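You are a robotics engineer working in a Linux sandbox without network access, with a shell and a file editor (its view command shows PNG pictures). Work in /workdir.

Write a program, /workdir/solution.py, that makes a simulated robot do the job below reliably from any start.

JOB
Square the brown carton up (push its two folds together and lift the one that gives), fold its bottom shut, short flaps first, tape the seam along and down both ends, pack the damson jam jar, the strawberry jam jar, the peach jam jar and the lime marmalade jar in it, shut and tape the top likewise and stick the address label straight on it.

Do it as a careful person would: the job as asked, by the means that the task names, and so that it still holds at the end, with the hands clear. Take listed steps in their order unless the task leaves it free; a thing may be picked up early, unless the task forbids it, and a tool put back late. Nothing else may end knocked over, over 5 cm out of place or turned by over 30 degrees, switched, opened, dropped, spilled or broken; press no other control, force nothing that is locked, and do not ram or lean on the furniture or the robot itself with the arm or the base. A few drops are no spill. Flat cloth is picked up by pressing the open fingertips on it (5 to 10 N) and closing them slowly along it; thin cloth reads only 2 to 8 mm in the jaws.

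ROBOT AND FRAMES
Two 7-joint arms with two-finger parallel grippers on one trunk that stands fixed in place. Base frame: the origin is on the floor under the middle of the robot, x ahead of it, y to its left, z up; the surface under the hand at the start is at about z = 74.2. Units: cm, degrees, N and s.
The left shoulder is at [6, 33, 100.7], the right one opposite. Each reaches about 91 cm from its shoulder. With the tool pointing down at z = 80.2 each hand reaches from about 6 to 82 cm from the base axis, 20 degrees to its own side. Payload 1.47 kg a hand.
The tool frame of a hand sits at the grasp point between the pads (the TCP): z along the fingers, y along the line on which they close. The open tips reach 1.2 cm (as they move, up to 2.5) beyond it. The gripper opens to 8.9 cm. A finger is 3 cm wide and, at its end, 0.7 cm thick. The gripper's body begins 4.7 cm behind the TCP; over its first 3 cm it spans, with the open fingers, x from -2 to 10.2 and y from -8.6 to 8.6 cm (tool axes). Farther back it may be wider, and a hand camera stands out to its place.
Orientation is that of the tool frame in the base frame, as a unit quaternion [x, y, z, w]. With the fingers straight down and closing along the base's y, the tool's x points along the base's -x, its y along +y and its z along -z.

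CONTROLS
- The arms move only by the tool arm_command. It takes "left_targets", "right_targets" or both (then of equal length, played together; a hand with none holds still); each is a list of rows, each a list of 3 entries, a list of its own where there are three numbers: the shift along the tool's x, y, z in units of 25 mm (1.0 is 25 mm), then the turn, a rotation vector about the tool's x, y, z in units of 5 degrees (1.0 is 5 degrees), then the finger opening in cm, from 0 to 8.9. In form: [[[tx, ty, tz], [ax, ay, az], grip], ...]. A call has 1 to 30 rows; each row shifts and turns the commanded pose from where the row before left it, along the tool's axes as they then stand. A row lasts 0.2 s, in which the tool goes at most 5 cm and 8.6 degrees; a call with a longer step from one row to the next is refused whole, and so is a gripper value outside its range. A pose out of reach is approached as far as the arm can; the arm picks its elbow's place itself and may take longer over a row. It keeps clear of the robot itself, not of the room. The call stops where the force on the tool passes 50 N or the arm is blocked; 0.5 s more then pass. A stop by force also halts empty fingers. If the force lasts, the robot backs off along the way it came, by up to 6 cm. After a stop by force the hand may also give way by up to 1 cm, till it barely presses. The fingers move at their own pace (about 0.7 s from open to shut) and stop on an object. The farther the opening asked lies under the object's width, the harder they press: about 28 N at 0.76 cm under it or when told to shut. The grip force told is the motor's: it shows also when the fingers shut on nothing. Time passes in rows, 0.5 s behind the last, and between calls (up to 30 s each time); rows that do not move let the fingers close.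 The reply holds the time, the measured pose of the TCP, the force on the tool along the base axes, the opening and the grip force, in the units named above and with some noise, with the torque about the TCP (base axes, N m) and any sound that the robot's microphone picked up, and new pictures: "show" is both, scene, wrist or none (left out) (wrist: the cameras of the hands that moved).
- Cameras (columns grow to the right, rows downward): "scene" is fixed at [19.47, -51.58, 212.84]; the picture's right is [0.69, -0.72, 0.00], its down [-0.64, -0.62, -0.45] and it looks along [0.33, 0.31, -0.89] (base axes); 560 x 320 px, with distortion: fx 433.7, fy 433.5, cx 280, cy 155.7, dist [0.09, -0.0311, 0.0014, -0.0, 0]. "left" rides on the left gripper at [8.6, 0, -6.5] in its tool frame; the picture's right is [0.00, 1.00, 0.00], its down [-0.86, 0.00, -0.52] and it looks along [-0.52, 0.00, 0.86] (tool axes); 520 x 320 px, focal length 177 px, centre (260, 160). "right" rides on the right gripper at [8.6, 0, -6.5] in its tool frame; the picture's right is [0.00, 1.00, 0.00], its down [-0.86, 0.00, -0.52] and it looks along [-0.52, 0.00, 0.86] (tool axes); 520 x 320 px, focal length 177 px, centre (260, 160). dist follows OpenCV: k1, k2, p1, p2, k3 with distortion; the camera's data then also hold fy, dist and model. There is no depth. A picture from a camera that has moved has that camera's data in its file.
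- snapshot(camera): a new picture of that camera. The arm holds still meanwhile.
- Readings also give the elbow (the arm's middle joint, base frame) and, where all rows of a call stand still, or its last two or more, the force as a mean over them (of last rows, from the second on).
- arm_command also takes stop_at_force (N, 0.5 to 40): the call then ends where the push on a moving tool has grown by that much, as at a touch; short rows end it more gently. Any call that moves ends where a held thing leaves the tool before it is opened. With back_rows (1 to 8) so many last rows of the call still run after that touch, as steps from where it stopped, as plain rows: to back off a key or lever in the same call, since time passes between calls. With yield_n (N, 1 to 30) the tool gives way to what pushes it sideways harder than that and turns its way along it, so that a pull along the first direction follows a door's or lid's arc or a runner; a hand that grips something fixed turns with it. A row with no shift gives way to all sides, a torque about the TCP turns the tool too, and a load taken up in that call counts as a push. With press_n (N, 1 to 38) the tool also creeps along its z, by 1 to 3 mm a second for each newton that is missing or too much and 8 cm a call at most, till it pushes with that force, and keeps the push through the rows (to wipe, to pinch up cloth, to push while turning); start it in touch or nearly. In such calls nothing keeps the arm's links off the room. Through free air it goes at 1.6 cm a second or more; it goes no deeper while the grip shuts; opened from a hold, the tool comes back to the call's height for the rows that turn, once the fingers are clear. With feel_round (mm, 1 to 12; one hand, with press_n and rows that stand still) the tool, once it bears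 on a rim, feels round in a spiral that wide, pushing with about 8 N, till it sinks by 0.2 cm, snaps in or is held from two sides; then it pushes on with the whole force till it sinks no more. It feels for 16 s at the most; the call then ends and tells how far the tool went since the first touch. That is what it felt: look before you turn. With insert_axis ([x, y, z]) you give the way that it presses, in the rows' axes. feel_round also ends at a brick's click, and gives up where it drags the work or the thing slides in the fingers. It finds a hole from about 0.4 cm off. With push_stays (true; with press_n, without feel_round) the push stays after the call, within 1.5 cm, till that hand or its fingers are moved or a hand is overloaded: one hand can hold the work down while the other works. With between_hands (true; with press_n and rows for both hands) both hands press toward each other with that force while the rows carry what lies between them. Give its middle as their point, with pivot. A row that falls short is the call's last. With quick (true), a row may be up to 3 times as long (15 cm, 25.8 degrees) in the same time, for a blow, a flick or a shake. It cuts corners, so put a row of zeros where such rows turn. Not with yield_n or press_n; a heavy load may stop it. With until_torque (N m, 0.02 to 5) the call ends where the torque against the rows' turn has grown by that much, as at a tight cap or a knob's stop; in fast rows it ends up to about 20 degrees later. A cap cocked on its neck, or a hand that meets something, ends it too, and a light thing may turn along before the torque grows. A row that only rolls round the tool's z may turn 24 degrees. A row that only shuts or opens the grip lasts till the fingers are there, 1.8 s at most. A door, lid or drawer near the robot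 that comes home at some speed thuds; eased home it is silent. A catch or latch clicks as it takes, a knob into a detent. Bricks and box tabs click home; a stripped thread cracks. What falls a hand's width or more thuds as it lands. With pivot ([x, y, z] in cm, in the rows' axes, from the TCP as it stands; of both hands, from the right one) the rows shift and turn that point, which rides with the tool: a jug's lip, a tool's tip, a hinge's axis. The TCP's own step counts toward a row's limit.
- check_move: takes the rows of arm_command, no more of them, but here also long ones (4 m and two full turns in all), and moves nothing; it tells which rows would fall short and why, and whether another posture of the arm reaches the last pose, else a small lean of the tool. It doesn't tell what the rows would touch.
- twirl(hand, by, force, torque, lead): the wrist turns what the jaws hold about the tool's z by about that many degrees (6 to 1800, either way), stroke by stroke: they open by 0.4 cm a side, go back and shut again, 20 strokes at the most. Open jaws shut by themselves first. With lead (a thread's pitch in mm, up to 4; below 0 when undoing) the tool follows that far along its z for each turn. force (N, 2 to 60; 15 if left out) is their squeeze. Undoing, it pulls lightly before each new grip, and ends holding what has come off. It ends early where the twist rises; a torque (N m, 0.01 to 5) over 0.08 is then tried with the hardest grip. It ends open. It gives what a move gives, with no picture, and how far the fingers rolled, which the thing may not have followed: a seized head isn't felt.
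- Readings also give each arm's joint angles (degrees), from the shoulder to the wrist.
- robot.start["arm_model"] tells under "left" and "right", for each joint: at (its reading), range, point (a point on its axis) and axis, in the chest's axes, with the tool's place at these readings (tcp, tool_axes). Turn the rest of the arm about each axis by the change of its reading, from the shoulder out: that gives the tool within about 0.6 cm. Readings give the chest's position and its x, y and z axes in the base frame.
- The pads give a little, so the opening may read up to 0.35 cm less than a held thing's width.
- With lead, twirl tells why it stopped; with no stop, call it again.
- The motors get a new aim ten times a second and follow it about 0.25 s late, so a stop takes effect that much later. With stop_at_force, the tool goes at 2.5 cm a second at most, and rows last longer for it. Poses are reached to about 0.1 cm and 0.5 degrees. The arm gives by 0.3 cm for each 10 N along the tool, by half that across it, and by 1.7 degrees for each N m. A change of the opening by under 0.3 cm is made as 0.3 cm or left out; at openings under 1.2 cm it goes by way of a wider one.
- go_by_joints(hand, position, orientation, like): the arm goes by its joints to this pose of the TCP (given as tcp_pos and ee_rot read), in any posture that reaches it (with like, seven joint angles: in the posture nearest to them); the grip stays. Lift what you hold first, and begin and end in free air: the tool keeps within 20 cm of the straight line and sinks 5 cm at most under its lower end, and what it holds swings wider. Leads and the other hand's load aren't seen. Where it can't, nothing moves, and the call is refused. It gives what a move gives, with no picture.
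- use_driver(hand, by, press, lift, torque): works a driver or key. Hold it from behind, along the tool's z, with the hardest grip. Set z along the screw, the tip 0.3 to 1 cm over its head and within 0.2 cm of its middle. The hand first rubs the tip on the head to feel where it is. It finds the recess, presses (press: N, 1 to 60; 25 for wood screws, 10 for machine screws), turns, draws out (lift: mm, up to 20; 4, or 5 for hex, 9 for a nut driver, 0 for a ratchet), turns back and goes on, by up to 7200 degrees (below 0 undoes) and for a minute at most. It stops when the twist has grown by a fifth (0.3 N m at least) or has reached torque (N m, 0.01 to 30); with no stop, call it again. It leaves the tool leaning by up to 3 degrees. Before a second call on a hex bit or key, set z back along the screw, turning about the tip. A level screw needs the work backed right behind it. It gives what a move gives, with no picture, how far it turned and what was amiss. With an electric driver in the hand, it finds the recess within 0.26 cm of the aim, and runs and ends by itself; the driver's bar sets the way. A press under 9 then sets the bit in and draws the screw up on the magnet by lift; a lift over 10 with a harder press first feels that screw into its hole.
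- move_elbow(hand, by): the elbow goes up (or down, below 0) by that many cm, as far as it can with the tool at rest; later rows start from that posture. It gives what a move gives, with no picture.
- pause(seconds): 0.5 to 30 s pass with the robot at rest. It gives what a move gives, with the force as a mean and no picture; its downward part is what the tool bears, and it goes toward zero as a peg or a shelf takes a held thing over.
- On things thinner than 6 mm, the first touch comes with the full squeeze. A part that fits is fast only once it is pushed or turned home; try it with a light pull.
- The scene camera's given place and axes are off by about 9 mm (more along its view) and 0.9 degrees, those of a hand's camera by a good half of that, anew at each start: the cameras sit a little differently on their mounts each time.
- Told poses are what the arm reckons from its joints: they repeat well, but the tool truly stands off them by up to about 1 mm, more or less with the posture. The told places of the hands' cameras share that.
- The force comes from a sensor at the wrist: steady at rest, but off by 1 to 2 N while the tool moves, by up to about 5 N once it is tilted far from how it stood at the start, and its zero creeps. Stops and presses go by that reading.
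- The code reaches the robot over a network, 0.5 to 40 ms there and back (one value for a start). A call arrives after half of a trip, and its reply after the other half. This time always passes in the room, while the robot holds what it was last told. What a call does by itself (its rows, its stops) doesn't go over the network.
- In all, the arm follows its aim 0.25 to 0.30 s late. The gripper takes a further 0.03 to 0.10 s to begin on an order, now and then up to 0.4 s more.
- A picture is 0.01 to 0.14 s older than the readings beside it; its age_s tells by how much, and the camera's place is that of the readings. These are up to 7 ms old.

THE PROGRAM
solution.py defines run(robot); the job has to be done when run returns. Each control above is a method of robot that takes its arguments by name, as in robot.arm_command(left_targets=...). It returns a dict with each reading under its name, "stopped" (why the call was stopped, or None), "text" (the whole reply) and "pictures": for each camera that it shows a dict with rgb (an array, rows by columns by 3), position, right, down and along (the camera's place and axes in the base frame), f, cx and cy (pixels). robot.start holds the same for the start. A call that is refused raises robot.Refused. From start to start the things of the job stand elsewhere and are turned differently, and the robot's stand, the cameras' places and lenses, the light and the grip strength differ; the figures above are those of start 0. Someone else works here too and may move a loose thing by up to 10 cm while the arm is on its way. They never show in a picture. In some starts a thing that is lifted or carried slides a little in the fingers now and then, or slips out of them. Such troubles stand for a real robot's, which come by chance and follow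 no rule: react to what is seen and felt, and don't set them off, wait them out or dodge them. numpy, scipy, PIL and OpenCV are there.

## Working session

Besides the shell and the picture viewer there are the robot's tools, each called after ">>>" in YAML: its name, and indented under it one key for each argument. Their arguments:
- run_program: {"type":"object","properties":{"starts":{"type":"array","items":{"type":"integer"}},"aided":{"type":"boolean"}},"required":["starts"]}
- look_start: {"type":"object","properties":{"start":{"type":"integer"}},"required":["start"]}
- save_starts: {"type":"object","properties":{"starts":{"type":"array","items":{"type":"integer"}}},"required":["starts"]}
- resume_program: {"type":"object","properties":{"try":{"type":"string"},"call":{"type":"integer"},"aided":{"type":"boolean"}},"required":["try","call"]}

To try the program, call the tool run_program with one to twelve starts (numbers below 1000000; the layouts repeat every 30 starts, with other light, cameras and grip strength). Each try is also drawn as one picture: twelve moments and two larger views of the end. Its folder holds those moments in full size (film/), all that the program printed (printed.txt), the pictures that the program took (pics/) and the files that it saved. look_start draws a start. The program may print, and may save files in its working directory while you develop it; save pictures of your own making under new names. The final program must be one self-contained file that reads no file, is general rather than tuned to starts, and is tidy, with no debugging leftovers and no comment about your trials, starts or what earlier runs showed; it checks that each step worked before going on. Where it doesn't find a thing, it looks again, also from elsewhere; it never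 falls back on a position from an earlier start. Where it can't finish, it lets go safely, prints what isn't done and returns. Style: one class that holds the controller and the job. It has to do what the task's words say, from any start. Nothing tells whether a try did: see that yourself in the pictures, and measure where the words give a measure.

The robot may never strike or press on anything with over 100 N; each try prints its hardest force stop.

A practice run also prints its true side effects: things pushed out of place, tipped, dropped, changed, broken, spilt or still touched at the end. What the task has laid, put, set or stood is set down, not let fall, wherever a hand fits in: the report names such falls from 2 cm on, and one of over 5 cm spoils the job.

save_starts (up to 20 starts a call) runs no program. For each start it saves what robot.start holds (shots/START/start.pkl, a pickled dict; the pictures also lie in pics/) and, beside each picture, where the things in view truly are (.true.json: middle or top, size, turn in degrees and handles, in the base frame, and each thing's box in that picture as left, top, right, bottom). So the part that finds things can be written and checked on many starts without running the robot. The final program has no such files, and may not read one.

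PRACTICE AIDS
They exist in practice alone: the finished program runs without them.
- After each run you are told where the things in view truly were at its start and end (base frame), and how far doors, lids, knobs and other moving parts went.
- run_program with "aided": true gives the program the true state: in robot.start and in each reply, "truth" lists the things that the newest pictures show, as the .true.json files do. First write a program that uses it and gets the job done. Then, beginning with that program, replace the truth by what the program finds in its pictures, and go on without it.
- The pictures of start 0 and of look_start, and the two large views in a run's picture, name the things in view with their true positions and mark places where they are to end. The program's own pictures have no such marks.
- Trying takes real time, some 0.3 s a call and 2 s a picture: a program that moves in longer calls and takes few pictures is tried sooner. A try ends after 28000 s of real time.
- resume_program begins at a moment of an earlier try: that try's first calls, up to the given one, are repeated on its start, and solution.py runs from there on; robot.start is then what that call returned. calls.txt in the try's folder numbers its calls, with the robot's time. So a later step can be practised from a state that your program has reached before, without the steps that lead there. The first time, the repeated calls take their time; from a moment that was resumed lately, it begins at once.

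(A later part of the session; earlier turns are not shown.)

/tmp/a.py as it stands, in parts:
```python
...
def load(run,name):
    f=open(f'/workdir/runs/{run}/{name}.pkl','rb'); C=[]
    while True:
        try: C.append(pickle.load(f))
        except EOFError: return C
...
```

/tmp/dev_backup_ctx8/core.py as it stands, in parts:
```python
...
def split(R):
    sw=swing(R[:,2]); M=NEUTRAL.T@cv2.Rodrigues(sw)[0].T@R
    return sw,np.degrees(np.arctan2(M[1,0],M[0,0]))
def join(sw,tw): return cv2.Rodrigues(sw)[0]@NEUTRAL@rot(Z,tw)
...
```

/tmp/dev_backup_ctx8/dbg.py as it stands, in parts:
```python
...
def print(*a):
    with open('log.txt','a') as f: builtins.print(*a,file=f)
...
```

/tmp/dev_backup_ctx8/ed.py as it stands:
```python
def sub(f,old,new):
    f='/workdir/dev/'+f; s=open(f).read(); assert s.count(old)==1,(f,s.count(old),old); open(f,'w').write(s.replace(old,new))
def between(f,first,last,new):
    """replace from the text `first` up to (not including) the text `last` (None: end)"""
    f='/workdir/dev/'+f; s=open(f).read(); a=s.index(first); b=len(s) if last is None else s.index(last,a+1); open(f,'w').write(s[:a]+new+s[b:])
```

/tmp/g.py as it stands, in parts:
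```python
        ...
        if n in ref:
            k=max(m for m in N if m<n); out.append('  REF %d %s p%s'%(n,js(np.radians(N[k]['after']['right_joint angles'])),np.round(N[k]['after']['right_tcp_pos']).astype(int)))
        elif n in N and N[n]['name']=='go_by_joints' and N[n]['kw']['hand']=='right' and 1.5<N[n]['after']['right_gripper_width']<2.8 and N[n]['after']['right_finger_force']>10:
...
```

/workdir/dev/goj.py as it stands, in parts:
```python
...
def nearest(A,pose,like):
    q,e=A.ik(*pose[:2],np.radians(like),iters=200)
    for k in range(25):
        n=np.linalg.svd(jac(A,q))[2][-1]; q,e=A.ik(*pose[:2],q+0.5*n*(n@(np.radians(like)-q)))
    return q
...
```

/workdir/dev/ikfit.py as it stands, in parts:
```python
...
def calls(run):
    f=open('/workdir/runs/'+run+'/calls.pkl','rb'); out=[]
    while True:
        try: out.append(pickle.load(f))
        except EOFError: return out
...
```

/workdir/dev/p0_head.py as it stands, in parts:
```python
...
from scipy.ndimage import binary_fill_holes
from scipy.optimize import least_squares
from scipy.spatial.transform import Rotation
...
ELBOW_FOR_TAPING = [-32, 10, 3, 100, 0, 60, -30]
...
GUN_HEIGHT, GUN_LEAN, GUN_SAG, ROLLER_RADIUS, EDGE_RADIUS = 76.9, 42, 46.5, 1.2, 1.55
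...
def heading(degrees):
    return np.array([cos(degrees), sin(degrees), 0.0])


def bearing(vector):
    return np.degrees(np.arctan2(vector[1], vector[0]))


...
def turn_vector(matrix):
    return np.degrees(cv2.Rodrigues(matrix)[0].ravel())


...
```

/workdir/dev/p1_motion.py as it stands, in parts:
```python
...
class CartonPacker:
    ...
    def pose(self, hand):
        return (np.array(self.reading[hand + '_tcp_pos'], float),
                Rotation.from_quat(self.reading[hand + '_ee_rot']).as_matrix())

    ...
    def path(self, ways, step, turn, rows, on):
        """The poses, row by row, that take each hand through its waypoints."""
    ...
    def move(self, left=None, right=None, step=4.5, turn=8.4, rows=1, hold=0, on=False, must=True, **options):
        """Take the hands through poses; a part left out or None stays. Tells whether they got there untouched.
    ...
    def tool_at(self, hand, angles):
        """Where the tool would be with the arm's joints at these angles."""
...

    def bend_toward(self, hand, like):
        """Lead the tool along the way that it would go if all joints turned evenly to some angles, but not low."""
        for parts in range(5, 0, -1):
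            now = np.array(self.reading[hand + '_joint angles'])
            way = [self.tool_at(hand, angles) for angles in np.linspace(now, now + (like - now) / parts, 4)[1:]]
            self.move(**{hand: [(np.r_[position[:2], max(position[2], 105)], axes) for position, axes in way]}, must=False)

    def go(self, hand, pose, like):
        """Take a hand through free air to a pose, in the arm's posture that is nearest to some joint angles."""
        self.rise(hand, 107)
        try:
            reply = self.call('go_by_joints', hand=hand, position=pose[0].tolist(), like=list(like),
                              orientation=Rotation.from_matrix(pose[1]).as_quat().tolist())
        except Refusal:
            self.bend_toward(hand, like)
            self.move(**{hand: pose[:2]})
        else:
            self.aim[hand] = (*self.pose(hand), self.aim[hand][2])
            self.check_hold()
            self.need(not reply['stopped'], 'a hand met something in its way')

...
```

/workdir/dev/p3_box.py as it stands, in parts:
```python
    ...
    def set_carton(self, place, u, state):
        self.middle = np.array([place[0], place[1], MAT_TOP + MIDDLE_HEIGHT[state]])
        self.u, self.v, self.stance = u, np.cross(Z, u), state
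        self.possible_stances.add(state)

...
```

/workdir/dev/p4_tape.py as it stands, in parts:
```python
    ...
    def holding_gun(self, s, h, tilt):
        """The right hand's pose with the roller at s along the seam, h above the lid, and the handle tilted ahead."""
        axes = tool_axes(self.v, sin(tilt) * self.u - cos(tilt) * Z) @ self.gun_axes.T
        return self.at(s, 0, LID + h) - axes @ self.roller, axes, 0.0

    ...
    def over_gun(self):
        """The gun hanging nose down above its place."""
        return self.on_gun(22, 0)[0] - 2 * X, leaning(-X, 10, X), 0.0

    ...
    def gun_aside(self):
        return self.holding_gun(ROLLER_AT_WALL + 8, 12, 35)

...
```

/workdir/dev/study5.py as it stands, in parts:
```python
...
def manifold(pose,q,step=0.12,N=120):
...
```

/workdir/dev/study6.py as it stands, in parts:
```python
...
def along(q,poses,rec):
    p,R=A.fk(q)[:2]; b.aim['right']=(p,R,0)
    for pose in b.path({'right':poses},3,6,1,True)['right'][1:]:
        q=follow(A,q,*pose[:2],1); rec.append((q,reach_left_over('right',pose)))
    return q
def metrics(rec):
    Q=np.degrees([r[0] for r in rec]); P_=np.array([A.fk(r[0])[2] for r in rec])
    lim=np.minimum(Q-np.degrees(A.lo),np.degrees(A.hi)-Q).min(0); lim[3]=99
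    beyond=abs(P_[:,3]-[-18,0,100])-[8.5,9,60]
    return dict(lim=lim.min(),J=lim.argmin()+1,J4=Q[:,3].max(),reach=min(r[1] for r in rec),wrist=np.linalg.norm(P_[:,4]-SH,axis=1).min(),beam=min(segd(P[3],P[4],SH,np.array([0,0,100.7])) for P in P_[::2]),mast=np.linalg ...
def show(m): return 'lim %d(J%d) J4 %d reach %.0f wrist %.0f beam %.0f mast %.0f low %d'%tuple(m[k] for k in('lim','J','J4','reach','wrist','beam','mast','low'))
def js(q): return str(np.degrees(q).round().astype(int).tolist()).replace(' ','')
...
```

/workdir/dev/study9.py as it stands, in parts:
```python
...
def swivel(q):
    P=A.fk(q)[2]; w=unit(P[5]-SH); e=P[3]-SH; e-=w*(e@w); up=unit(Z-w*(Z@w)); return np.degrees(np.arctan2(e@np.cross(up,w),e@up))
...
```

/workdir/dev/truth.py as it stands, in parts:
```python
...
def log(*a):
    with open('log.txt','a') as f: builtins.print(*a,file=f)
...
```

```bash
cd /workdir; sed -i "s/k=max(m for m in N if m<n)/k=max(m for m in N if m<n and N[m]['name']!='snapshot')/" /tmp/g.py; python3 /tmp/g.py | cut -c1-130 | tail -n +19
```

```text
066_start62
  ok  114 [-46,16,24,97,-4,59,-22] -> [-10,-3,10,106,33,29,94] dev 3 0.0
  ok  168 [-9,-51,57,168,-1,-10,164] -> [-52,17,31,97,-6,60,-20] dev 12 0.0
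066_start63
  ok  127 [-50,9,22,105,1,58,-29] -> [-8,-2,10,105,30,28,98] dev 4 0.0
  REF 185 [25,-15,26,107,141,-45,4] p[ 44  -7 119]
  REF 187 [8,-10,24,103,113,-20,27] p[ 59 -13 130]
  ok  189 [22,-6,-3,104,70,2,63] -> [7,-3,-6,105,28,28,100] dev 1 0.0
  ok  190 [7,-3,-6,105,28,28,100] -> [-56,9,29,105,0,58,-28] dev 4 0.0
066_start64
  ok  129 [-47,7,25,108,1,57,-23] -> [-3,0,10,102,28,30,99] dev 4 0.0
  ok  186 [0,-50,35,140,25,28,128] -> [0,-2,6,103,30,31,96] dev 5 0.0
  ok  187 [0,-2,6,103,30,31,96] -> [-58,8,37,107,-2,57,-21] dev 4 0.0
  REF 226 [10,-22,10,120,-4,62,21] p[ 48 -19 112]
  REF 228 [6,5,3,89,2,74,-15] p[ 60 -23 112]
  REF 230 [-8,28,6,59,18,87,-43] p[ 69 -29 112]Traceback (most recent call last):
  File "/tmp/g.py", line 12, in <module>
    k=max(m for m in N if m<n and N[m]['name']!='snapshot'); out.append('  REF %d %s p%s'%(n,js(np.radians(N[k]['after']['right_joint angles'])),np.round(N[k]['after']['right_tcp_pos']).astype(int)))
ValueError: max() iterable argument is empty
```

```bash
cd /workdir; cat > dev/study11.py <<'E'
exec(open('/workdir/dev/study9.py').read().split("if __name__=='__main__':\n  for bear")[0])
def elbow(q,by):
    p,R,P,_=A.fk(q); z0=P[3][2]; n0=None
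    for k in range(150):
        n=np.linalg.svd(jac(A,q))[2][-1]; dz=(A.fk(q+1e-3*n)[2][3][2]-A.fk(q)[2][3][2])/1e-3
        n=n*np.sign(dz*by)
        if abs(dz)<0.3 or (n0 is not None and n@n0<0) or (A.fk(q)[2][3][2]-z0)*np.sign(by)>abs(by): break
        n0=n; q2,e=A.ik(p,R,q+0.04*n)
        if (q2<=A.lo+0.02).any() or (q2>=A.hi-0.02).any(): break
        q=q2
    return q
def sim(ups,show=False):
    q=nearest(b.over_gun(),ELBOW_FOR_TAPING); q=along(q,[b.gun_aside(),b.holding_gun(*PASS[0])],[]); rec=[]; big=0; out={}
    for i,p in enumerate(PASS[1:],1):
        q=along(q,[b.holding_gun(*p)],rec)
        if show: print('   ',p,js(q),'%d'%swivel(q))
        if i in ups:
            q2=elbow(q,30); big=max(big,np.degrees(abs(q2-q)).max()); q=q2
            if show: print('        up',js(q),'%d'%swivel(q))
        out[i]=q
    return out,metrics(rec),big
def setup(bear,d,rel,g,stance):
    sag(g); b.set_carton(SH+d*heading(bear),heading(bear+rel),stance); b.gun=np.array([b.middle[0]+3,b.middle[1]-32,GUN_HEIGHT]),6
if __name__=='__main__':
  for stance in ('upright','on flaps'):
    for ups in ((),(10,),(9,11),(11,)):
      print(stance,ups)
      for bear,d,rel,g in ((18,57,-54.5,47),(18,55,-58,44),(18,57,-51,49),(8,57,-54.5,44),(8,59,-58,49)):
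        setup(bear,d,rel,g,stance); out,m,big=sim(ups)
        print('  ',(bear,d,rel,g),js(out[13]),js(out[17]),show(m),'big %d'%big)
E
python3 dev/study11.py | cut -c1-200
```

```text
upright ()
   (18, 57, -54.5, 47) [-40,-41,113,154,58,-28,131] [-18,-56,56,141,54,25,116] lim 43(J7) J4 155 reach 12 wrist 26 beam 7 mast 8 low 118 big 0
   (18, 55, -58, 44) [-43,-38,119,151,69,-32,123] [14,-15,46,119,130,-37,26] lim 45(J5) J4 154 reach 15 wrist 27 beam 6 mast 8 low 122 big 0
   (18, 57, -51, 49) [-39,-36,111,158,55,-31,130] [-17,-59,54,143,57,29,110] lim 45(J7) J4 158 reach 10 wrist 25 beam 8 mast 9 low 117 big 0
   (8, 57, -54.5, 44) [38,21,25,149,61,-67,102] [34,-13,18,121,121,-37,29] lim 27(J6) J4 154 reach 12 wrist 27 beam 16 mast 25 low 126 big 0
   (8, 59, -58, 49) [-48,-58,96,152,7,-11,182] [-20,-37,50,138,1,17,159] lim -6(J7) J4 152 reach 11 wrist 28 beam 10 mast 3 low 115 big 0
upright (10,)
   (18, 57, -54.5, 47) [20,33,56,144,62,-81,89] [15,-14,42,116,134,-37,18] lim 14(J6) J4 152 reach 12 wrist 28 beam 14 mast 14 low 123 big 35
   (18, 55, -58, 44) [21,37,56,143,62,-85,90] [-39,26,121,123,94,-69,47] lim 9(J6) J4 149 reach 15 wrist 30 beam 13 mast 16 low 122 big 20
   (18, 57, -51, 49) [32,22,42,150,64,-70,95] [31,-15,27,118,134,-38,14] lim 25(J6) J4 154 reach 10 wrist 27 beam 12 mast 16 low 125 big 39
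   (8, 57, -54.5, 44) [38,21,25,149,61,-67,102] [34,-13,18,121,121,-37,29] lim 27(J6) J4 154 reach 12 wrist 27 beam 16 mast 25 low 126 big 0
   (8, 59, -58, 49) [-48,-59,95,152,0,-11,187] [-18,-36,47,138,-5,17,163] lim -12(J7) J4 152 reach 11 wrist 28 beam 10 mast 3 low 115 big 7
upright (9, 11)
   (18, 57, -54.5, 47) [-40,-41,113,154,58,-28,131] [-18,-56,56,141,54,25,116] lim 43(J7) J4 155 reach 12 wrist 26 beam 7 mast 8 low 118 big 0
   (18, 55, -58, 44) [53,23,23,145,68,-68,100] [46,-11,19,121,118,-43,36] lim 26(J6) J4 151 reach 15 wrist 29 beam 12 mast 20 low 125 big 39
   (18, 57, -51, 49) [-55,-24,129,154,64,-43,115] [-50,26,129,123,100,-64,37] lim 31(J6) J4 155 reach 10 wrist 26 beam 10 mast 13 low 121 big 38
   (8, 57, -54.5, 44) [38,21,25,149,61,-67,102] [34,-13,18,121,121,-37,29] lim 27(J6) J4 154 reach 12 wrist 27 beam 16 mast 25 low 126 big 0
   (8, 59, -58, 49) [-48,-59,93,152,-8,-11,195] [-15,-34,44,138,-13,18,169] lim -19(J7) J4 152 reach 11 wrist 28 beam 11 mast 3 low 115 big 15
upright (11,)
   (18, 57, -54.5, 47) [-40,-41,113,154,58,-28,131] [-18,-56,56,141,54,25,116] lim 43(J7) J4 155 reach 12 wrist 26 beam 7 mast 8 low 118 big 0
   (18, 55, -58, 44) [-77,-23,153,147,71,-52,109] [-77,13,149,122,107,-53,43] lim 22(J3) J4 151 reach 15 wrist 28 beam 10 mast 12 low 125 big 47
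   (18, 57, -51, 49) [-55,-24,129,154,64,-43,115] [-50,26,129,123,100,-64,37] lim 31(J6) J4 155 reach 10 wrist 26 beam 10 mast 13 low 121 big 38
   (8, 57, -54.5, 44) [38,21,25,149,61,-67,102] [34,-13,18,121,121,-37,29] lim 27(J6) J4 154 reach 12 wrist 27 beam 16 mast 25 low 126 big 0
   (8, 59, -58, 49) [-48,-58,96,152,7,-11,182] [-20,-37,50,138,1,17,159] lim -6(J7) J4 152 reach 11 wrist 28 beam 10 mast 3 low 115 big 0
on flaps ()
   (18, 57, -54.5, 47) [-22,-50,88,156,45,-11,138] [-13,-50,46,134,34,29,127] lim 37(J7) J4 155 reach 9 wrist 26 beam 9 mast 11 low 118 big 0
   (18, 55, -58, 44) [-21,-55,91,154,57,-8,133] [-17,-57,49,135,42,31,126] lim 42(J7) J4 154 reach 13 wrist 27 beam 7 mast 10 low 115 big 0
   (18, 57, -51, 49) [-17,-47,84,159,47,-12,133] [-10,-51,43,136,34,31,124] lim 41(J7) J4 159 reach 7 wrist 25 beam 9 mast 13 low 119 big 0
   (8, 57, -54.5, 44) [-33,-44,89,157,46,-19,135] [-20,-49,45,137,35,25,125] lim 39(J7) J4 157 reach 10 wrist 26 beam 11 mast 9 low 120 big 0
   (8, 59, -58, 49) [-40,-53,82,151,0,-3,177] [-17,-36,43,129,-1,27,156] lim -2(J7) J4 150 reach 8 wrist 29 beam 14 mast 5 low 118 big 0
on flaps (10,)
   (18, 57, -54.5, 47) [-22,-54,73,159,-19,-10,190] [16,-36,24,136,-16,25,164] lim -15(J7) J4 158 reach 9 wrist 25 beam 13 mast 11 low 119 big 62
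   (18, 55, -58, 44) [-20,-56,76,159,-11,-9,189] [11,-40,30,138,-11,24,164] lim -13(J7) J4 159 reach 13 wrist 25 beam 11 mast 11 low 118 big 66
   (18, 57, -51, 49) [-18,-53,68,162,-25,-12,192] [25,-37,16,137,-21,28,163] lim -16(J7) J4 161 reach 7 wrist 23 beam 13 mast 12 low 119 big 69
   (8, 57, -54.5, 44) [-33,-54,74,161,-17,-16,189] [9,-36,21,138,-18,21,164] lim -14(J7) J4 160 reach 10 wrist 24 beam 13 mast 7 low 118 big 64
   (8, 59, -58, 49) [-40,-52,80,150,-12,-3,188] [-11,-33,39,129,-10,28,163] lim -12(J7) J4 150 reach 8 wrist 29 beam 15 mast 6 low 119 big 12
on flaps (9, 11)
   (18, 57, -54.5, 47) [-22,-54,70,158,-32,-11,202] [23,-34,18,135,-25,27,170] lim -26(J7) J4 157 reach 9 wrist 25 beam 14 mast 11 low 119 big 70
   (18, 55, -58, 44) [-20,-56,73,158,-24,-9,199] [17,-38,25,137,-21,25,171] lim -23(J7) J4 158 reach 13 wrist 25 beam 12 mast 11 low 118 big 77
   (18, 57, -51, 49) [-20,-54,64,159,-47,-12,210] [36,-35,8,136,-32,31,172] lim -35(J7) J4 159 reach 7 wrist 25 beam 15 mast 12 low 119 big 79
   (8, 57, -54.5, 44) [-35,-56,72,160,-28,-17,199] [15,-35,15,137,-27,23,170] lim -24(J7) J4 159 reach 10 wrist 24 beam 14 mast 7 low 118 big 73
   (8, 59, -58, 49) [-40,-51,77,149,-28,-3,200] [-4,-30,33,128,-19,29,170] lim -25(J7) J4 149 reach 8 wrist 30 beam 16 mast 6 low 119 big 23
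on flaps (11,)
   (18, 57, -54.5, 47) [-21,-53,75,159,-8,-10,182] [11,-38,29,136,-8,25,158] lim -6(J7) J4 159 reach 9 wrist 25 beam 12 mast 11 low 118 big 53
   (18, 55, -58, 44) [-20,-56,78,159,-1,-9,181] [6,-42,34,138,-3,23,158] lim -5(J7) J4 159 reach 13 wrist 24 beam 11 mast 11 low 115 big 56
   (18, 57, -51, 49) [-17,-52,70,163,-12,-12,181] [18,-39,22,137,-12,27,157] lim -6(J7) J4 162 reach 7 wrist 23 beam 12 mast 13 low 119 big 58
   (8, 57, -54.5, 44) [-33,-53,76,161,-7,-16,181] [4,-38,25,138,-10,21,158] lim -5(J7) J4 161 reach 10 wrist 24 beam 13 mast 7 low 119 big 54
   (8, 59, -58, 49) [-40,-53,81,151,-3,-3,180] [-15,-35,42,129,-3,27,158] lim -5(J7) J4 150 reach 8 wrist 29 beam 14 mast 5 low 118 big 3
```

```bash
cd /workdir; nproc; cat > dev/study12.py <<'E'
exec(open('/workdir/dev/study11.py').read().split("if __name__=='__main__':\n  for stance")[0])
from multiprocessing import Pool
def one(a):
    stance,d,rel=a; setup(15,d,rel,47,stance); pose=b.holding_gun(*PASS[0]); M=[]
    for like in ([-60,60,70,100,130,-60,0],[-75,80,90,100,100,-70,0]):
        q=nearest(pose,like)
        if q[5]<0 and np.linalg.norm(A.fk(q)[0]-pose[0])<0.1: M=manifold(pose,q,step=0.3,N=8); break
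    out=['%s d %d rel %d'%a]
    for q in sorted([m for m in M if m[5]<0],key=swivel)[::2]:
        rec=[]; q1=along(q,[b.holding_gun(*p) for p in PASS[1:14]],rec); q2=along(q1,[b.holding_gun(*p) for p in PASS[14:]],rec)
        sv=min(np.linalg.svd(jac(A,r[0]))[1][-1] for r in rec[::2])
        out.append('   %4d %s -> %d %s %s sv %.2f'%(swivel(q),js(q),swivel(q1),js(q1),show(metrics(rec)),sv))
    return '\n'.join(out)
if __name__=='__main__':
    with Pool(4) as p: print('\n'.join(p.map(one,[(s,d,r) for s in ('upright','on flaps') for d in (57,) for r in (-45,-55,-65,-75)])))
E
OMP_NUM_THREADS=1 python3 dev/study12.py | cut -c1-200
```

```text
2
upright d 57 rel -45
upright d 57 rel -55
upright d 57 rel -65
upright d 57 rel -75
   -124 [-30,80,134,61,74,-89,-3] -> -80 [17,84,83,96,39,-116,50] lim -21(J6) J4 108 reach 19 wrist 48 beam 28 mast 42 low 100 sv 0.22
    -99 [-38,70,114,61,96,-77,-1] -> -53 [23,64,63,100,62,-101,66] lim -6(J6) J4 111 reach 19 wrist 47 beam 27 mast 39 low 108 sv 0.21
    -76 [-41,58,95,60,118,-66,-6] -> -37 [31,54,48,101,73,-91,72] lim 4(J6) J4 112 reach 19 wrist 46 beam 26 mast 35 low 115 sv 0.20
    -55 [-39,49,75,57,141,-59,-16] -> -30 [36,50,41,102,78,-86,73] lim 9(J6) J4 112 reach 19 wrist 46 beam 25 mast 33 low 116 sv 0.18
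    -37 [-33,42,53,55,163,-55,-27] -> -21 [43,46,31,102,83,-80,75] lim 9(J5) J4 112 reach 19 wrist 46 beam 24 mast 30 low 117 sv 0.16
on flaps d 57 rel -45
on flaps d 57 rel -55
on flaps d 57 rel -65
on flaps d 57 rel -75
```

```bash
cd /workdir; cat > dev/study13.py <<'E'
exec(open('/workdir/dev/study11.py').read().split("if __name__=='__main__':\n  for stance")[0])
from multiprocessing import Pool
def at_swivel(pose,sw):
    q=nearest(pose,[-15,15,12,90,40,45,95]); M=[m for m in manifold(pose,q,step=0.1,N=14) if m[5]>0]
    return min(M,key=lambda m:abs(swivel(m)-sw))
def one(a):
    stance,d,rel,g=a; setup(18,d,rel,g,stance); pose=b.holding_gun(*PASS[1]); out=['%s d%d r%d g%d'%(stance[:2],d,rel,g)]
    q=nearest(pose,[-15,15,12,90,40,45,95]); M=[m for m in manifold(pose,q,step=0.1,N=16) if m[5]>0]
    for j5 in (10,30,45,60,75):
        q=min(M,key=lambda m:abs(np.degrees(m[4])-j5))
        rec=[]; q1=along(q,[b.holding_gun(*p) for p in PASS[2:14]],rec); m=metrics(rec)
        out.append('%3d>%3d %3d/%3d/%3d m%2d'%(swivel(q),swivel(q1),*np.degrees(q1[4:]),m['mast']))
    return ' |'.join(out)
if __name__=='__main__':
    with Pool(2) as p: print('\n'.join(p.map(one,[(s,d,r,g) for s in ('upright','on flaps') for d in (57,) for r in (-50,-55,-60,-65,-70) for g in (44,49)])))
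E
time OMP_NUM_THREADS=1 python3 dev/study13.py | cut -c1-200
```

```text
up d57 r-50 g44 |-32> 35  33/-39/147 m 9 |-21> 72 145/ 12/ 54 m 7 |-10> 64 159/  8/ 32 m 7 |  3>  1  52/-60/112 m22 | 21>-27  52/-80/ 92 m22
up d57 r-50 g49 |-27> 73 125/ 10/ 76 m 7 |-14>-28  60/-80/ 88 m19 | -2> 37  46/-29/138 m 9 | 11> 50  17/-24/167 m 8 | 25> 57  -8/-23/189 m 7
up d57 r-55 g44 |-31> 54  14/-25/174 m 5 |-21> 70 136/  5/ 66 m 5 |-10> 64 152/  1/ 43 m 4 |  1> 27  56/-39/126 m10 | 19> 48  30/-26/158 m 6
up d57 r-55 g49 |-26> 66 111/  1/ 91 m 5 |-14> 43  63/-20/128 m 6 | -3> 52  33/-15/158 m 6 | 10> 59  -7/-14/193 m 6 | 23> 65 -47/-16/228 m 5
up d57 r-60 g44 |-29> 63 -13/-15/203 m 4 |-20> 66 117/  0/ 87 m 3 |-12> 39  69/-26/122 m 5 |  0> 53  39/-16/155 m 4 | 16> 60   3/-15/188 m 4
up d57 r-60 g49 |-24> 67  77/  2/127 m 4 |-14> 60  52/ -4/146 m 4 | -4> 59  17/ -6/176 m 5 |  9> 58 -49/ -4/230 m 5 | 20>  0 -101/ 48/253 m25
up d57 r-65 g44 |-27> 19 -97/ 32/261 m17 |-19> 68  75/  0/131 m 2 |-11> 63  59/ -4/144 m 2 | -1> 62  19/ -6/177 m 3 | 14> 62 -38/ -6/226 m 3
up d57 r-65 g49 |-23> 75  62/ 11/144 m 2 |-13> 66  39/  4/161 m 3 | -3> 60  -5/  1/196 m 4 |  9> -5 -97/ 56/251 m25 | 18> -1 -95/ 53/251 m26
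up d57 r-70 g44 |-23> -5 -99/ 58/254 m26 |-19> 78  64/ 11/146 m 1 |-12> 71  48/  5/158 m 1 | -2> 64   6/  1/191 m 2 | 12>-10 -101/ 62/254 m25
up d57 r-70 g49 |-19> 77  50/ 17/158 m 1 |-11> 67  22/ 10/178 m 1 | -2> 53 -31/ 12/219 m 4 |  7> -5 -91/ 59/249 m26 | 15>  0 -89/ 56/249 m25
on d57 r-50 g44 |-30> 48 -12/-23/179 m11 |-17> 68 123/ 10/ 66 m 9 | -5> 24  55/-33/114 m16 | 10> 41  18/-23/152 m13 | 22> 47  -6/-23/174 m12
on d57 r-50 g49 |-25> 70 102/ 11/ 89 m 9 |-11> 42  57/-15/121 m13 |  1> 47  18/-13/155 m13 | 17> 49 -29/-13/194 m12 | 24> 52 -51/-14/213 m11
on d57 r-55 g44 |-31> 56 -40/-17/210 m 9 |-16> 21  73/-36/100 m10 | -5> 43  49/-18/131 m11 |  8> 51   2/-15/173 m10 | 19> 54 -25/-15/196 m 9
on d57 r-55 g49 |-24> 70  83/  9/110 m 7 |-11> 54  49/ -4/136 m 9 |  2> 52  -2/ -5/178 m11 | 17> 36 -82/  7/240 m15 | 21> 16 -92/ 26/242 m22
on d57 r-60 g44 |-28> 19 -95/ 25/249 m20 |-16> 61  79/ -1/114 m 6 | -5> 55  41/ -7/146 m 7 |  8> 55 -22/ -7/199 m 8 | 16> 54 -63/ -5/234 m 8
on d57 r-60 g49 |-22> 75  69/ 14/127 m 5 | -9> 60  35/  3/153 m 7 |  2> 52 -22/  1/197 m 9 | 16>  6 -89/ 41/240 m25 | 18>  4 -90/ 42/240 m26
on d57 r-65 g44 |-24>  3 -94/ 44/245 m25 |-14> 72  65/  9/133 m 4 | -5> 61  32/  0/159 m 5 |  7> 41 -70/ 11/238 m10 | 13>  5 -93/ 43/245 m23
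on d57 r-65 g49 |-20> 81  63/ 22/138 m 3 | -8> 64  27/  9/163 m 5 |  2> 36 -60/ 20/228 m12 | 15>  0 -87/ 50/240 m26 | 15>  0 -87/ 50/240 m26
on d57 r-70 g44 |-19>  0 -90/ 53/244 m26 |-13> 80  59/ 17/143 m 2 | -4> 65  24/  7/169 m 3 |  8>  0 -90/ 53/244 m25 |  9>  0 -90/ 53/244 m26
on d57 r-70 g49 |-18> 80  48/ 23/152 m 1 | -7> 66  20/ 16/172 m 3 |  3> -2 -84/ 58/239 m25 | 11>  0 -83/ 56/239 m26 | 11>  0 -83/ 56/239 m26
real	0m2.880s
user	0m4.612s
sys	0m0.093s
```

```bash
cd /workdir; cat > dev/study14.py <<'E'
exec(open('/workdir/dev/study11.py').read().split("if __name__=='__main__':\n  for stance")[0])
from multiprocessing import Pool
def one(a):
    stance,d,rel,g=a; setup(16,d,rel,g,stance); pose=b.holding_gun(*PASS[0]); out=['%s d%d r%d g%d'%(stance[:2],d,rel,g)]
    lo,hi=A.lo.copy(),A.hi.copy(); A.lo[6]=-7; q=nearest(pose,[-15,15,12,90,40,45,95-360]); M=[m for m in manifold(pose,q,step=0.1,N=40) if m[5]>0]; A.lo[:]=lo
    for j7 in (-165,-150,-135,-120):
        q=min(M,key=lambda m:abs(np.degrees(m[6])-j7))
        rec=[]; q1=along(q,[b.holding_gun(*p) for p in PASS[1:14]],rec); q2=along(q1,[b.holding_gun(*p) for p in PASS[14:]],rec); m=metrics(rec)
        sv=min(np.linalg.svd(jac(A,r[0]))[1][-1] for r in rec[::2])
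        out.append('   %4d %s -> %d %s %s sv %.2f'%(swivel(q),js(q),swivel(q1),js(q1),show(m),sv))
    return '\n'.join(out)
if __name__=='__main__':
    with Pool(2) as p: print('\n'.join(p.map(one,[(s,d,r,g) for s in ('upright','on flaps') for d in (57,) for r in (-55,-62,-70) for g in (47,)])))
E
time OMP_NUM_THREADS=1 python3 dev/study14.py | cut -c1-200
```

```text
up d57 r-55 g47
   -121 [-47,94,127,83,-90,84,-198] -> -71 [-37,72,98,156,-136,101,-133] lim -21(J7) J4 156 reach 12 wrist 26 beam 19 mast 55 low 94 sv 0.36
   -121 [-47,94,127,83,-90,84,-198] -> -71 [-37,72,98,156,-136,101,-133] lim -21(J7) J4 156 reach 12 wrist 26 beam 19 mast 55 low 94 sv 0.36
   -121 [-47,94,127,83,-90,84,-198] -> -71 [-37,72,98,156,-136,101,-133] lim -21(J7) J4 156 reach 12 wrist 26 beam 19 mast 55 low 94 sv 0.36
   -121 [-47,94,127,83,-90,84,-198] -> -71 [-37,72,98,156,-136,101,-133] lim -21(J7) J4 156 reach 12 wrist 26 beam 19 mast 55 low 94 sv 0.36
up d57 r-62 g47
   -114 [-54,92,122,91,-88,79,-189] -> -60 [-26,59,94,145,-126,99,-123] lim -12(J7) J4 146 reach 14 wrist 31 beam 22 mast 50 low 96 sv 0.39
   -114 [-54,92,122,91,-88,79,-189] -> -60 [-26,59,94,145,-126,99,-123] lim -12(J7) J4 146 reach 14 wrist 31 beam 22 mast 50 low 96 sv 0.39
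   -114 [-54,92,122,91,-88,79,-189] -> -60 [-26,59,94,145,-126,99,-123] lim -12(J7) J4 146 reach 14 wrist 31 beam 22 mast 50 low 96 sv 0.39
   -114 [-54,92,122,91,-88,79,-189] -> -60 [-26,59,94,145,-126,99,-123] lim -12(J7) J4 146 reach 14 wrist 31 beam 22 mast 50 low 96 sv 0.39
up d57 r-70 g47
    -99 [-64,83,114,99,-83,69,-179] -> -43 [-13,44,83,132,-113,91,-115] lim -2(J7) J4 136 reach 17 wrist 36 beam 25 mast 43 low 101 sv 0.34
    -99 [-64,83,114,99,-83,69,-179] -> -43 [-13,44,83,132,-113,91,-115] lim -2(J7) J4 136 reach 17 wrist 36 beam 25 mast 43 low 101 sv 0.34
    -99 [-64,83,114,99,-83,69,-179] -> -43 [-13,44,83,132,-113,91,-115] lim -2(J7) J4 136 reach 17 wrist 36 beam 25 mast 43 low 101 sv 0.34
    -99 [-64,83,114,99,-83,69,-179] -> -43 [-13,44,83,132,-113,91,-115] lim -2(J7) J4 136 reach 17 wrist 36 beam 25 mast 43 low 101 sv 0.34
on d57 r-55 g47
   -125 [-41,88,134,73,-89,91,-199] -> -69 [-40,70,111,154,-125,99,-138] lim -21(J7) J4 153 reach 9 wrist 27 beam 21 mast 54 low 97 sv 0.34
   -125 [-41,88,134,73,-89,91,-199] -> -69 [-40,70,111,154,-125,99,-138] lim -21(J7) J4 153 reach 9 wrist 27 beam 21 mast 54 low 97 sv 0.34
   -125 [-41,88,134,73,-89,91,-199] -> -69 [-40,70,111,154,-125,99,-138] lim -21(J7) J4 153 reach 9 wrist 27 beam 21 mast 54 low 97 sv 0.34
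   -125 [-41,88,134,73,-89,91,-199] -> -69 [-40,70,111,154,-125,99,-138] lim -21(J7) J4 153 reach 9 wrist 27 beam 21 mast 54 low 97 sv 0.34
on d57 r-62 g47
   -122 [-47,88,131,81,-90,88,-190] -> -62 [-30,60,106,144,-120,101,-131] lim -13(J7) J4 143 reach 11 wrist 32 beam 23 mast 51 low 97 sv 0.38
   -122 [-47,88,131,81,-90,88,-190] -> -62 [-30,60,106,144,-120,101,-131] lim -13(J7) J4 143 reach 11 wrist 32 beam 23 mast 51 low 97 sv 0.38
   -122 [-47,88,131,81,-90,88,-190] -> -62 [-30,60,106,144,-120,101,-131] lim -13(J7) J4 143 reach 11 wrist 32 beam 23 mast 51 low 97 sv 0.38
   -122 [-47,88,131,81,-90,88,-190] -> -62 [-30,60,106,144,-120,101,-131] lim -13(J7) J4 143 reach 11 wrist 32 beam 23 mast 51 low 97 sv 0.38
on d57 r-70 g47
   -107 [-58,82,122,90,-83,79,-180] -> -43 [-21,41,94,131,-107,91,-122] lim -3(J7) J4 132 reach 14 wrist 37 beam 27 mast 44 low 102 sv 0.34
   -107 [-58,82,122,90,-83,79,-180] -> -43 [-21,41,94,131,-107,91,-122] lim -3(J7) J4 132 reach 14 wrist 37 beam 27 mast 44 low 102 sv 0.34
   -107 [-58,82,122,90,-83,79,-180] -> -43 [-21,41,94,131,-107,91,-122] lim -3(J7) J4 132 reach 14 wrist 37 beam 27 mast 44 low 102 sv 0.34
   -107 [-58,82,122,90,-83,79,-180] -> -43 [-21,41,94,131,-107,91,-122] lim -3(J7) J4 132 reach 14 wrist 37 beam 27 mast 44 low 102 sv 0.34
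real	0m2.177s
user	0m2.886s
sys	0m0.159s
```

```bash
cd /workdir; cat > dev/study15.py <<'E'
exec(open('/workdir/dev/study11.py').read().split("if __name__=='__main__':\n  for stance")[0])
from multiprocessing import Pool
def one(a):
    stance,d,rel,g=a; setup(18,d,rel,g,stance); out=['%s d%d r%d g%d'%(stance[:2],d,rel,g)]
    q=nearest(b.over_gun(),ELBOW_FOR_TAPING); q=along(q,[b.gun_aside()]+[b.holding_gun(*p) for p in PASS[:6]],[])
    out.append('%3d %d/%d'%(swivel(q),*np.degrees(q[4:6])))
    for s0 in (8,5,2.5,0,-2.5,-5,-8):
        way=[(s,1.2,np.interp(s,[s0-8,s0],[50,18])) for s in (2.5,0,-2,-4,-6,-7.5,-8.8)]+PASS[11:14]
        rec=[]; q1=along(q,[b.holding_gun(*p) for p in way],rec); m=metrics(rec)
        out.append('%3d %3d/%3d m%2d'%(swivel(q1),*np.degrees(q1[[4,6]]),m['mast']))
    return '|'.join(out)
if __name__=='__main__':
    with Pool(2) as p: print('\n'.join(p.map(one,[(s,d,r,g) for s in ('upright','on flaps') for d in (55,59) for r in (-50,-55,-60) for g in (44,49)])))
E
time OMP_NUM_THREADS=1 python3 dev/study15.py | cut -c1-200; grep -h "gun in hand" runs/07[13]*/log.txt | awk '{print $5,$6}' | tr -d '[' | sort -n | awk '{printf "%s ", $1}'
```

```text
up d55 r-50 g44|  5 63/27| 57 180/  4 m 9| 60 170/ 18 m 9| 62 164/ 27 m 9| 65 157/ 37 m 9| 67 152/ 45 m 9| 69 148/ 51 m 9| 67 152/ 45 m 9
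up d55 r-50 g49|  6 51/26| 60 151/ 41 m 8|-11  65/ 98 m23|-18  64/ 95 m22| 31  59/127 m10| 32  58/128 m10| 32  58/128 m10| 31  59/127 m10
up d55 r-55 g44|  6 62/21| 60 179/ 10 m 6| 63 155/ 41 m 6| 63 157/ 38 m 6|-14  63/ 99 m22|-26  60/ 93 m21| 27  61/125 m10|-20  61/ 96 m20
up d55 r-55 g49|  7 48/22| 34  78/112 m 8| 46  70/125 m 7| 49  63/132 m 7| 50  59/136 m 7| 51  56/139 m 8| 51  56/140 m 8| 51  57/139 m 8
up d55 r-60 g44|  7 60/16| -2  72/100 m22|-20  67/ 93 m24| 37  75/118 m 6| 45  71/126 m 5| 49  65/133 m 5| 50  63/135 m 5| 49  65/133 m 5
up d55 r-60 g49|  8 44/18| 63  52/148 m 6| 62  49/151 m 6| 62  48/152 m 6| 62  47/153 m 6| 62  46/154 m 6| 62  46/154 m 6| 62  46/154 m 6
up d59 r-50 g44|  1 57/23| 42 204/-37 m 9| 50 188/-12 m 7| 54 181/ -1 m 6| 60 166/ 20 m 5| 61 165/ 22 m 5| 13  45/122 m17| 68 151/ 43 m 5
up d59 r-50 g49|  1 43/23|  0  61/103 m23|-13  60/ 94 m25| 25  53/123 m12| 30  49/130 m10| 33  45/134 m 9| 33  45/135 m 9| 32  47/132 m 9
up d59 r-55 g44|  1 55/18| 51 208/-31 m 5|-22  57/ 91 m26| 31  50/132 m 9|-12  59/ 97 m25| 26  53/126 m11| 29  51/129 m10|-30  55/ 87 m22
up d59 r-55 g49|  1 38/19| 49  37/151 m 5| 50  34/154 m 5| 50  34/154 m 5| 50  33/155 m 5| 50  33/155 m 5| 50  33/155 m 5| 50  34/154 m 5
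up d59 r-60 g44|  1 50/13|-29  61/ 85 m27| 43  58/133 m 4| 47  51/141 m 3| 49  46/146 m 3| 50  43/149 m 3| 50  43/150 m 3| 50  44/148 m 3
up d59 r-60 g49|  1 31/15| 59   3/185 m 3| 59   4/185 m 3| 58   9/180 m 3| 58  12/178 m 3| 58  14/176 m 3| 58  16/175 m 3| 58  17/174 m 3
on d55 r-50 g44|  8 53/35| 51 175/ -3 m13|  2  68/ 95 m20| 21  64/107 m17| 22  63/108 m18| 24  63/110 m17| 24  63/110 m17| 23  63/109 m18
on d55 r-50 g49|  8 44/36| 47  66/116 m14| 47  62/120 m14| 47  60/122 m14| 48  59/123 m14| 48  58/124 m14| 48  58/124 m14| 48  59/123 m14
on d55 r-55 g44|  9 52/30| 57 117/ 72 m10| 42  69/115 m12| 44  65/119 m12| 44  62/122 m12| 45  61/124 m12| 45  60/124 m12| 45  61/123 m12
on d55 r-55 g49| 10 41/32| 58  52/136 m11| 58  50/137 m11| 58  49/138 m11| 58  48/139 m11| 58  48/139 m11| 58  48/139 m11| 58  49/138 m11
on d55 r-60 g44| 11 49/26| 59  60/132 m 8| 59  56/135 m 9| 59  55/137 m 9| 58  53/138 m 9| 58  52/139 m 9| 58  52/139 m 9| 58  52/139 m 9
on d55 r-60 g49| 11 37/29| 64  40/150 m 9| 63  39/151 m 9| 63  39/151 m 9| 63  39/151 m 9| 63  39/151 m 9| 63  39/151 m 9| 63  39/151 m 9
on d59 r-50 g44|  3 47/31|  0  61/ 94 m24| -2  61/ 92 m23| 10  58/102 m18| 18  54/110 m17| 21  52/114 m16| 21  51/114 m16| 20  53/112 m16
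on d59 r-50 g49|  2 36/32| 40  44/130 m12| 41  41/133 m11| 41  39/134 m11| 41  38/135 m11| 42  38/136 m11| 42  38/136 m11| 41  39/135 m11
on d59 r-55 g44|  3 44/26| 36  56/121 m10| 39  50/128 m10| 40  46/131 m 9| 41  44/133 m 9| 41  42/135 m 9| 42  42/135 m 9| 41  43/134 m 9
on d59 r-55 g49|  3 31/29| 51  24/155 m 9| 51  24/155 m 9| 51  24/154 m 9| 51  24/154 m 9| 51  25/154 m 9| 51  25/154 m 8| 51  26/153 m 8
on d59 r-60 g44|  4 39/22| 53  33/151 m 6| 53  31/152 m 6| 53  31/153 m 6| 53  30/153 m 6| 53  30/153 m 6| 53  30/153 m 6| 53  31/153 m 6
on d59 r-60 g49|  4 25/26| 55   6/174 m 7| 55   7/173 m 7| 55   8/172 m 6| 55  10/171 m 6| 56  11/170 m 6| 56  12/170 m 6| 56  12/169 m 6
41.53 41.81 42.55 42.78 42.81 42.85 42.87 43.01 43.18 43.2 43.22 43.34 43.39 43.53 43.54 43.62 43.62 43.79 43.95 44.11 44.2 44.23 44.25 44.3 44.42 44.54 44.59 44.75 44.82 44.85 44.98 45.07 45.39 45.49 45.52 45.57 45.99 46.27 46.5 47.55 47.65 47.74 47.91 47.96 48.05 48.5 48.6 48.61 49.08 49.1 49.17 49.28 58.03 
real	0m4.341s
user	0m6.982s
sys	0m0.148s
```

```bash
cd /workdir; cat > /tmp/e.py <<'E'
exec(open('/workdir/dev/ed.py').read())
between('p1_motion.py','    def bend_toward(self, hand, like):','    def go(self, hand, pose, like):','''    def angles_after(self, hand, angles, poses):
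        """The joint angles with which the arm ends a way, given that it always turns its joints as little as it can."""
        def miss(angles):
            position, axes = self.tool_at(hand, angles)
            return np.r_[pose[0] - position, turn_vector(pose[1] @ axes.T)]

        for pose in poses:
            for _ in range(2):
                angles = angles - np.linalg.pinv(approx_fprime(angles, miss, 0.01)) @ miss(angles)
        return angles

    def bend_toward(self, hand, like):
        """Lead the tool along the way that it would go if the joints turned evenly to some angles, but not low.

        The wrist's bend changes last: to pass through straight while the forearm rolls would end in another posture.
        """
        for joints in (np.arange(7) != 5, np.arange(7) == 5):
            for parts in (3, 2, 1):
                now = np.array(self.reading[hand + '_joint angles'])
                way = [self.tool_at(hand, angles) for angles in np.linspace(now, now + joints * (like - now) / parts, 4)[1:]]
                self.move(**{hand: [(np.r_[position[:2], max(position[2], 105)], axes) for position, axes in way]}, must=False)

''')
sub('p0_head.py','from scipy.optimize import least_squares','from scipy.optimize import approx_fprime, least_squares')
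E
cat dev/ed.py; python3 /tmp/e.py; grep -n "def go\b\|def go(" dev/p1_motion.py; python3 -c "import scipy; print(scipy.__version__)"
cat > dev/study16.py <<'E'
exec(open('/workdir/dev/study11.py').read().split("if __name__=='__main__':\n  for stance")[0])
import time
WAY=((14.6,4,3),(13.6,-6,3),(11.6,-6,3),(11.6,0,3),(9.3,1.2,18),(2.5,1.2,18),(0,1.2,24),(-8.8,1.2,48),(-11.6,0,54),(-11.6,-6.8,54))
def states(run):
    f=open('/workdir/runs/'+run+'/states.pkl','rb'); S={}
    while True:
        try: n,d=pickle.load(f); S[n]=d
        except EOFError: return S
for R in sorted(glob.glob('/workdir/runs/07[13]*')):
    run=R.split('/')[-1]; C={c['n']:c for c in calls(run) if c['name']!='snapshot'}; S=states(run); L=open(R+'/log.txt').read().split('\n')
    for i,l in enumerate(L):
        if 'down near wall' in l:
            n1=int(l.split()[0]); n0=int([k for k in L[:i] if 'gun in hand' in k][-1].split()[0]); b.__dict__.update(S[n0+1]); b.reading=dict(st,**C[n0-1]['after']); b.aim['right']=(*b.pose('right'),0)
            t=time.time(); q=b.angles_after('right',np.array(b.reading['right_joint angles']),b.path({'right':[b.holding_gun(*p) for p in WAY]},3,6,1,True)['right'])
            print(run[3:],b.stance[:2],'d%.0f b%.0f r%.0f g%.1f'%(np.linalg.norm((b.middle-SH)[:2]),bearing(b.middle-SH),bearing(b.u)-bearing(b.middle-SH),-turn_vector(b.gun_axes)[1]),'sim',js(np.radians(q)),'real',js(np.radians(C[n1]['after']['right_joint angles'])),'%.2f'%(time.time()-t))
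E
python3 dev/study16.py
```

```text
def sub(f,old,new):
    f='/workdir/dev/'+f; s=open(f).read(); assert s.count(old)==1,(f,s.count(old),old); open(f,'w').write(s.replace(old,new))
def between(f,first,last,new):
    """replace from the text `first` up to (not including) the text `last` (None: end)"""
    f='/workdir/dev/'+f; s=open(f).read(); a=s.index(first); b=len(s) if last is None else s.index(last,a+1); open(f,'w').write(s[:a]+new+s[b:])
172:    def go(self, hand, pose, like):
1.16.1
_start39 on d56 b8 r-52 g45.6 sim [-25,-45,85,162,47,-17,135] real [-21,-46,79,161,49,-12,129] 0.11
_start39 up d56 b7 r-53 g46.5 sim [-54,-32,118,157,60,-37,126] real [-45,-33,106,157,59,-30,125] 0.12
_start41 on d58 b9 r-52 g44.8 sim [-33,-39,87,159,39,-22,136] real [-28,-38,80,158,39,-19,133] 0.12
_start41 up d59 b12 r-54 g44.0 sim [245,-160,-973,140,102,-940,-18] real [-41,-60,95,138,154,4,35] 0.11
_start46 on d57 b12 r-52 g43.0 sim [-26,-32,89,160,53,-29,123] real [-18,-34,79,159,52,-23,121] 0.10
_start46 up d57 b12 r-55 g42.8 sim [-37,-63,96,139,165,2,28] real [-37,-56,90,138,176,0,9] 0.12
_start52 on d60 b13 r-51 g44.5 sim [-33,-31,90,158,42,-29,128] real [-26,-31,80,157,41,-24,126] 0.15
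_start52 up d59 b12 r-54 g48.1 sim [-45,-50,103,155,31,-21,156] real [-42,-46,100,155,35,-20,149] 0.15
_start54 on d57 b20 r-50 g44.4 sim [-13,-33,84,162,51,-27,124] real [-8,-36,76,161,49,-22,123] 0.11
_start54 up d56 b20 r-54 g43.8 sim [55,19,21,152,61,-67,105] real [56,14,19,152,63,-61,102] 0.11
_start55 on d57 b22 r-51 g48.6 sim [-12,-49,81,161,31,-12,147] real [-9,-48,75,160,34,-8,141] 0.10
_start56 on d57 b15 r-52 g43.3 sim [-21,-34,86,161,50,-27,125] real [-16,-36,79,160,50,-22,123] 0.11
_start56 up d57 b15 r-53 g44.6 sim [45,19,25,152,61,-67,103] real [39,14,31,153,62,-63,100] 0.11
_start57 on d57 b22 r-52 g43.5 sim [-17,-30,90,159,56,-30,119] real [-10,-34,81,158,55,-23,119] 0.15
_start119 on d55 b9 r-52 g48.6 sim [-20,-52,82,162,44,-8,139] real [-19,-54,78,160,44,-3,137] 0.14
_start119 up d55 b12 r-54 g49.1 sim [-34,-50,104,158,53,-18,142] real [-31,-49,98,158,53,-15,138] 0.15
_start120 on d57 b15 r-50 g49.2 sim [-21,-45,83,160,40,-15,137] real [-17,-46,76,160,37,-10,136] 0.15
_start120 up d57 b15 r-53 g49.1 sim [-40,-46,106,157,43,-23,145] real [-36,-44,101,157,43,-21,142] 0.14
_start121 on d56 b13 r-53 g42.6 sim [-23,-28,89,159,59,-32,116] real [-17,-30,81,158,60,-27,113] 0.14
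_start121 up d56 b17 r-55 g42.8 sim [-31,-65,97,140,161,2,34] real [-28,-53,84,138,175,-3,5] 0.12
_start123 on d56 b13 r-53 g43.4 sim [-23,-32,89,159,56,-28,120] real [-18,-32,81,158,58,-25,116] 0.10
_start123 up d56 b13 r-54 g43.2 sim [-34,-64,96,141,164,3,30] real [-34,-56,89,140,174,2,10] 0.10
_start125 on d56 b11 r-52 g45.0 sim [-22,-40,86,161,56,-21,124] real [-16,-42,79,160,58,-15,120] 0.10
_start125 up d55 b11 r-53 g44.7 sim [-32,-65,97,144,155,2,42] real [-31,-55,87,142,173,-1,10] 0.11
_start135 on d56 b8 r-54 g41.8 sim [-29,-34,90,159,59,-28,121] real [-23,-35,83,158,59,-23,118] 0.10
_start135 up d56 b7 r-54 g41.5 sim [-37,-63,94,144,170,4,23] real [-36,-59,90,144,164,4,24] 0.10
```

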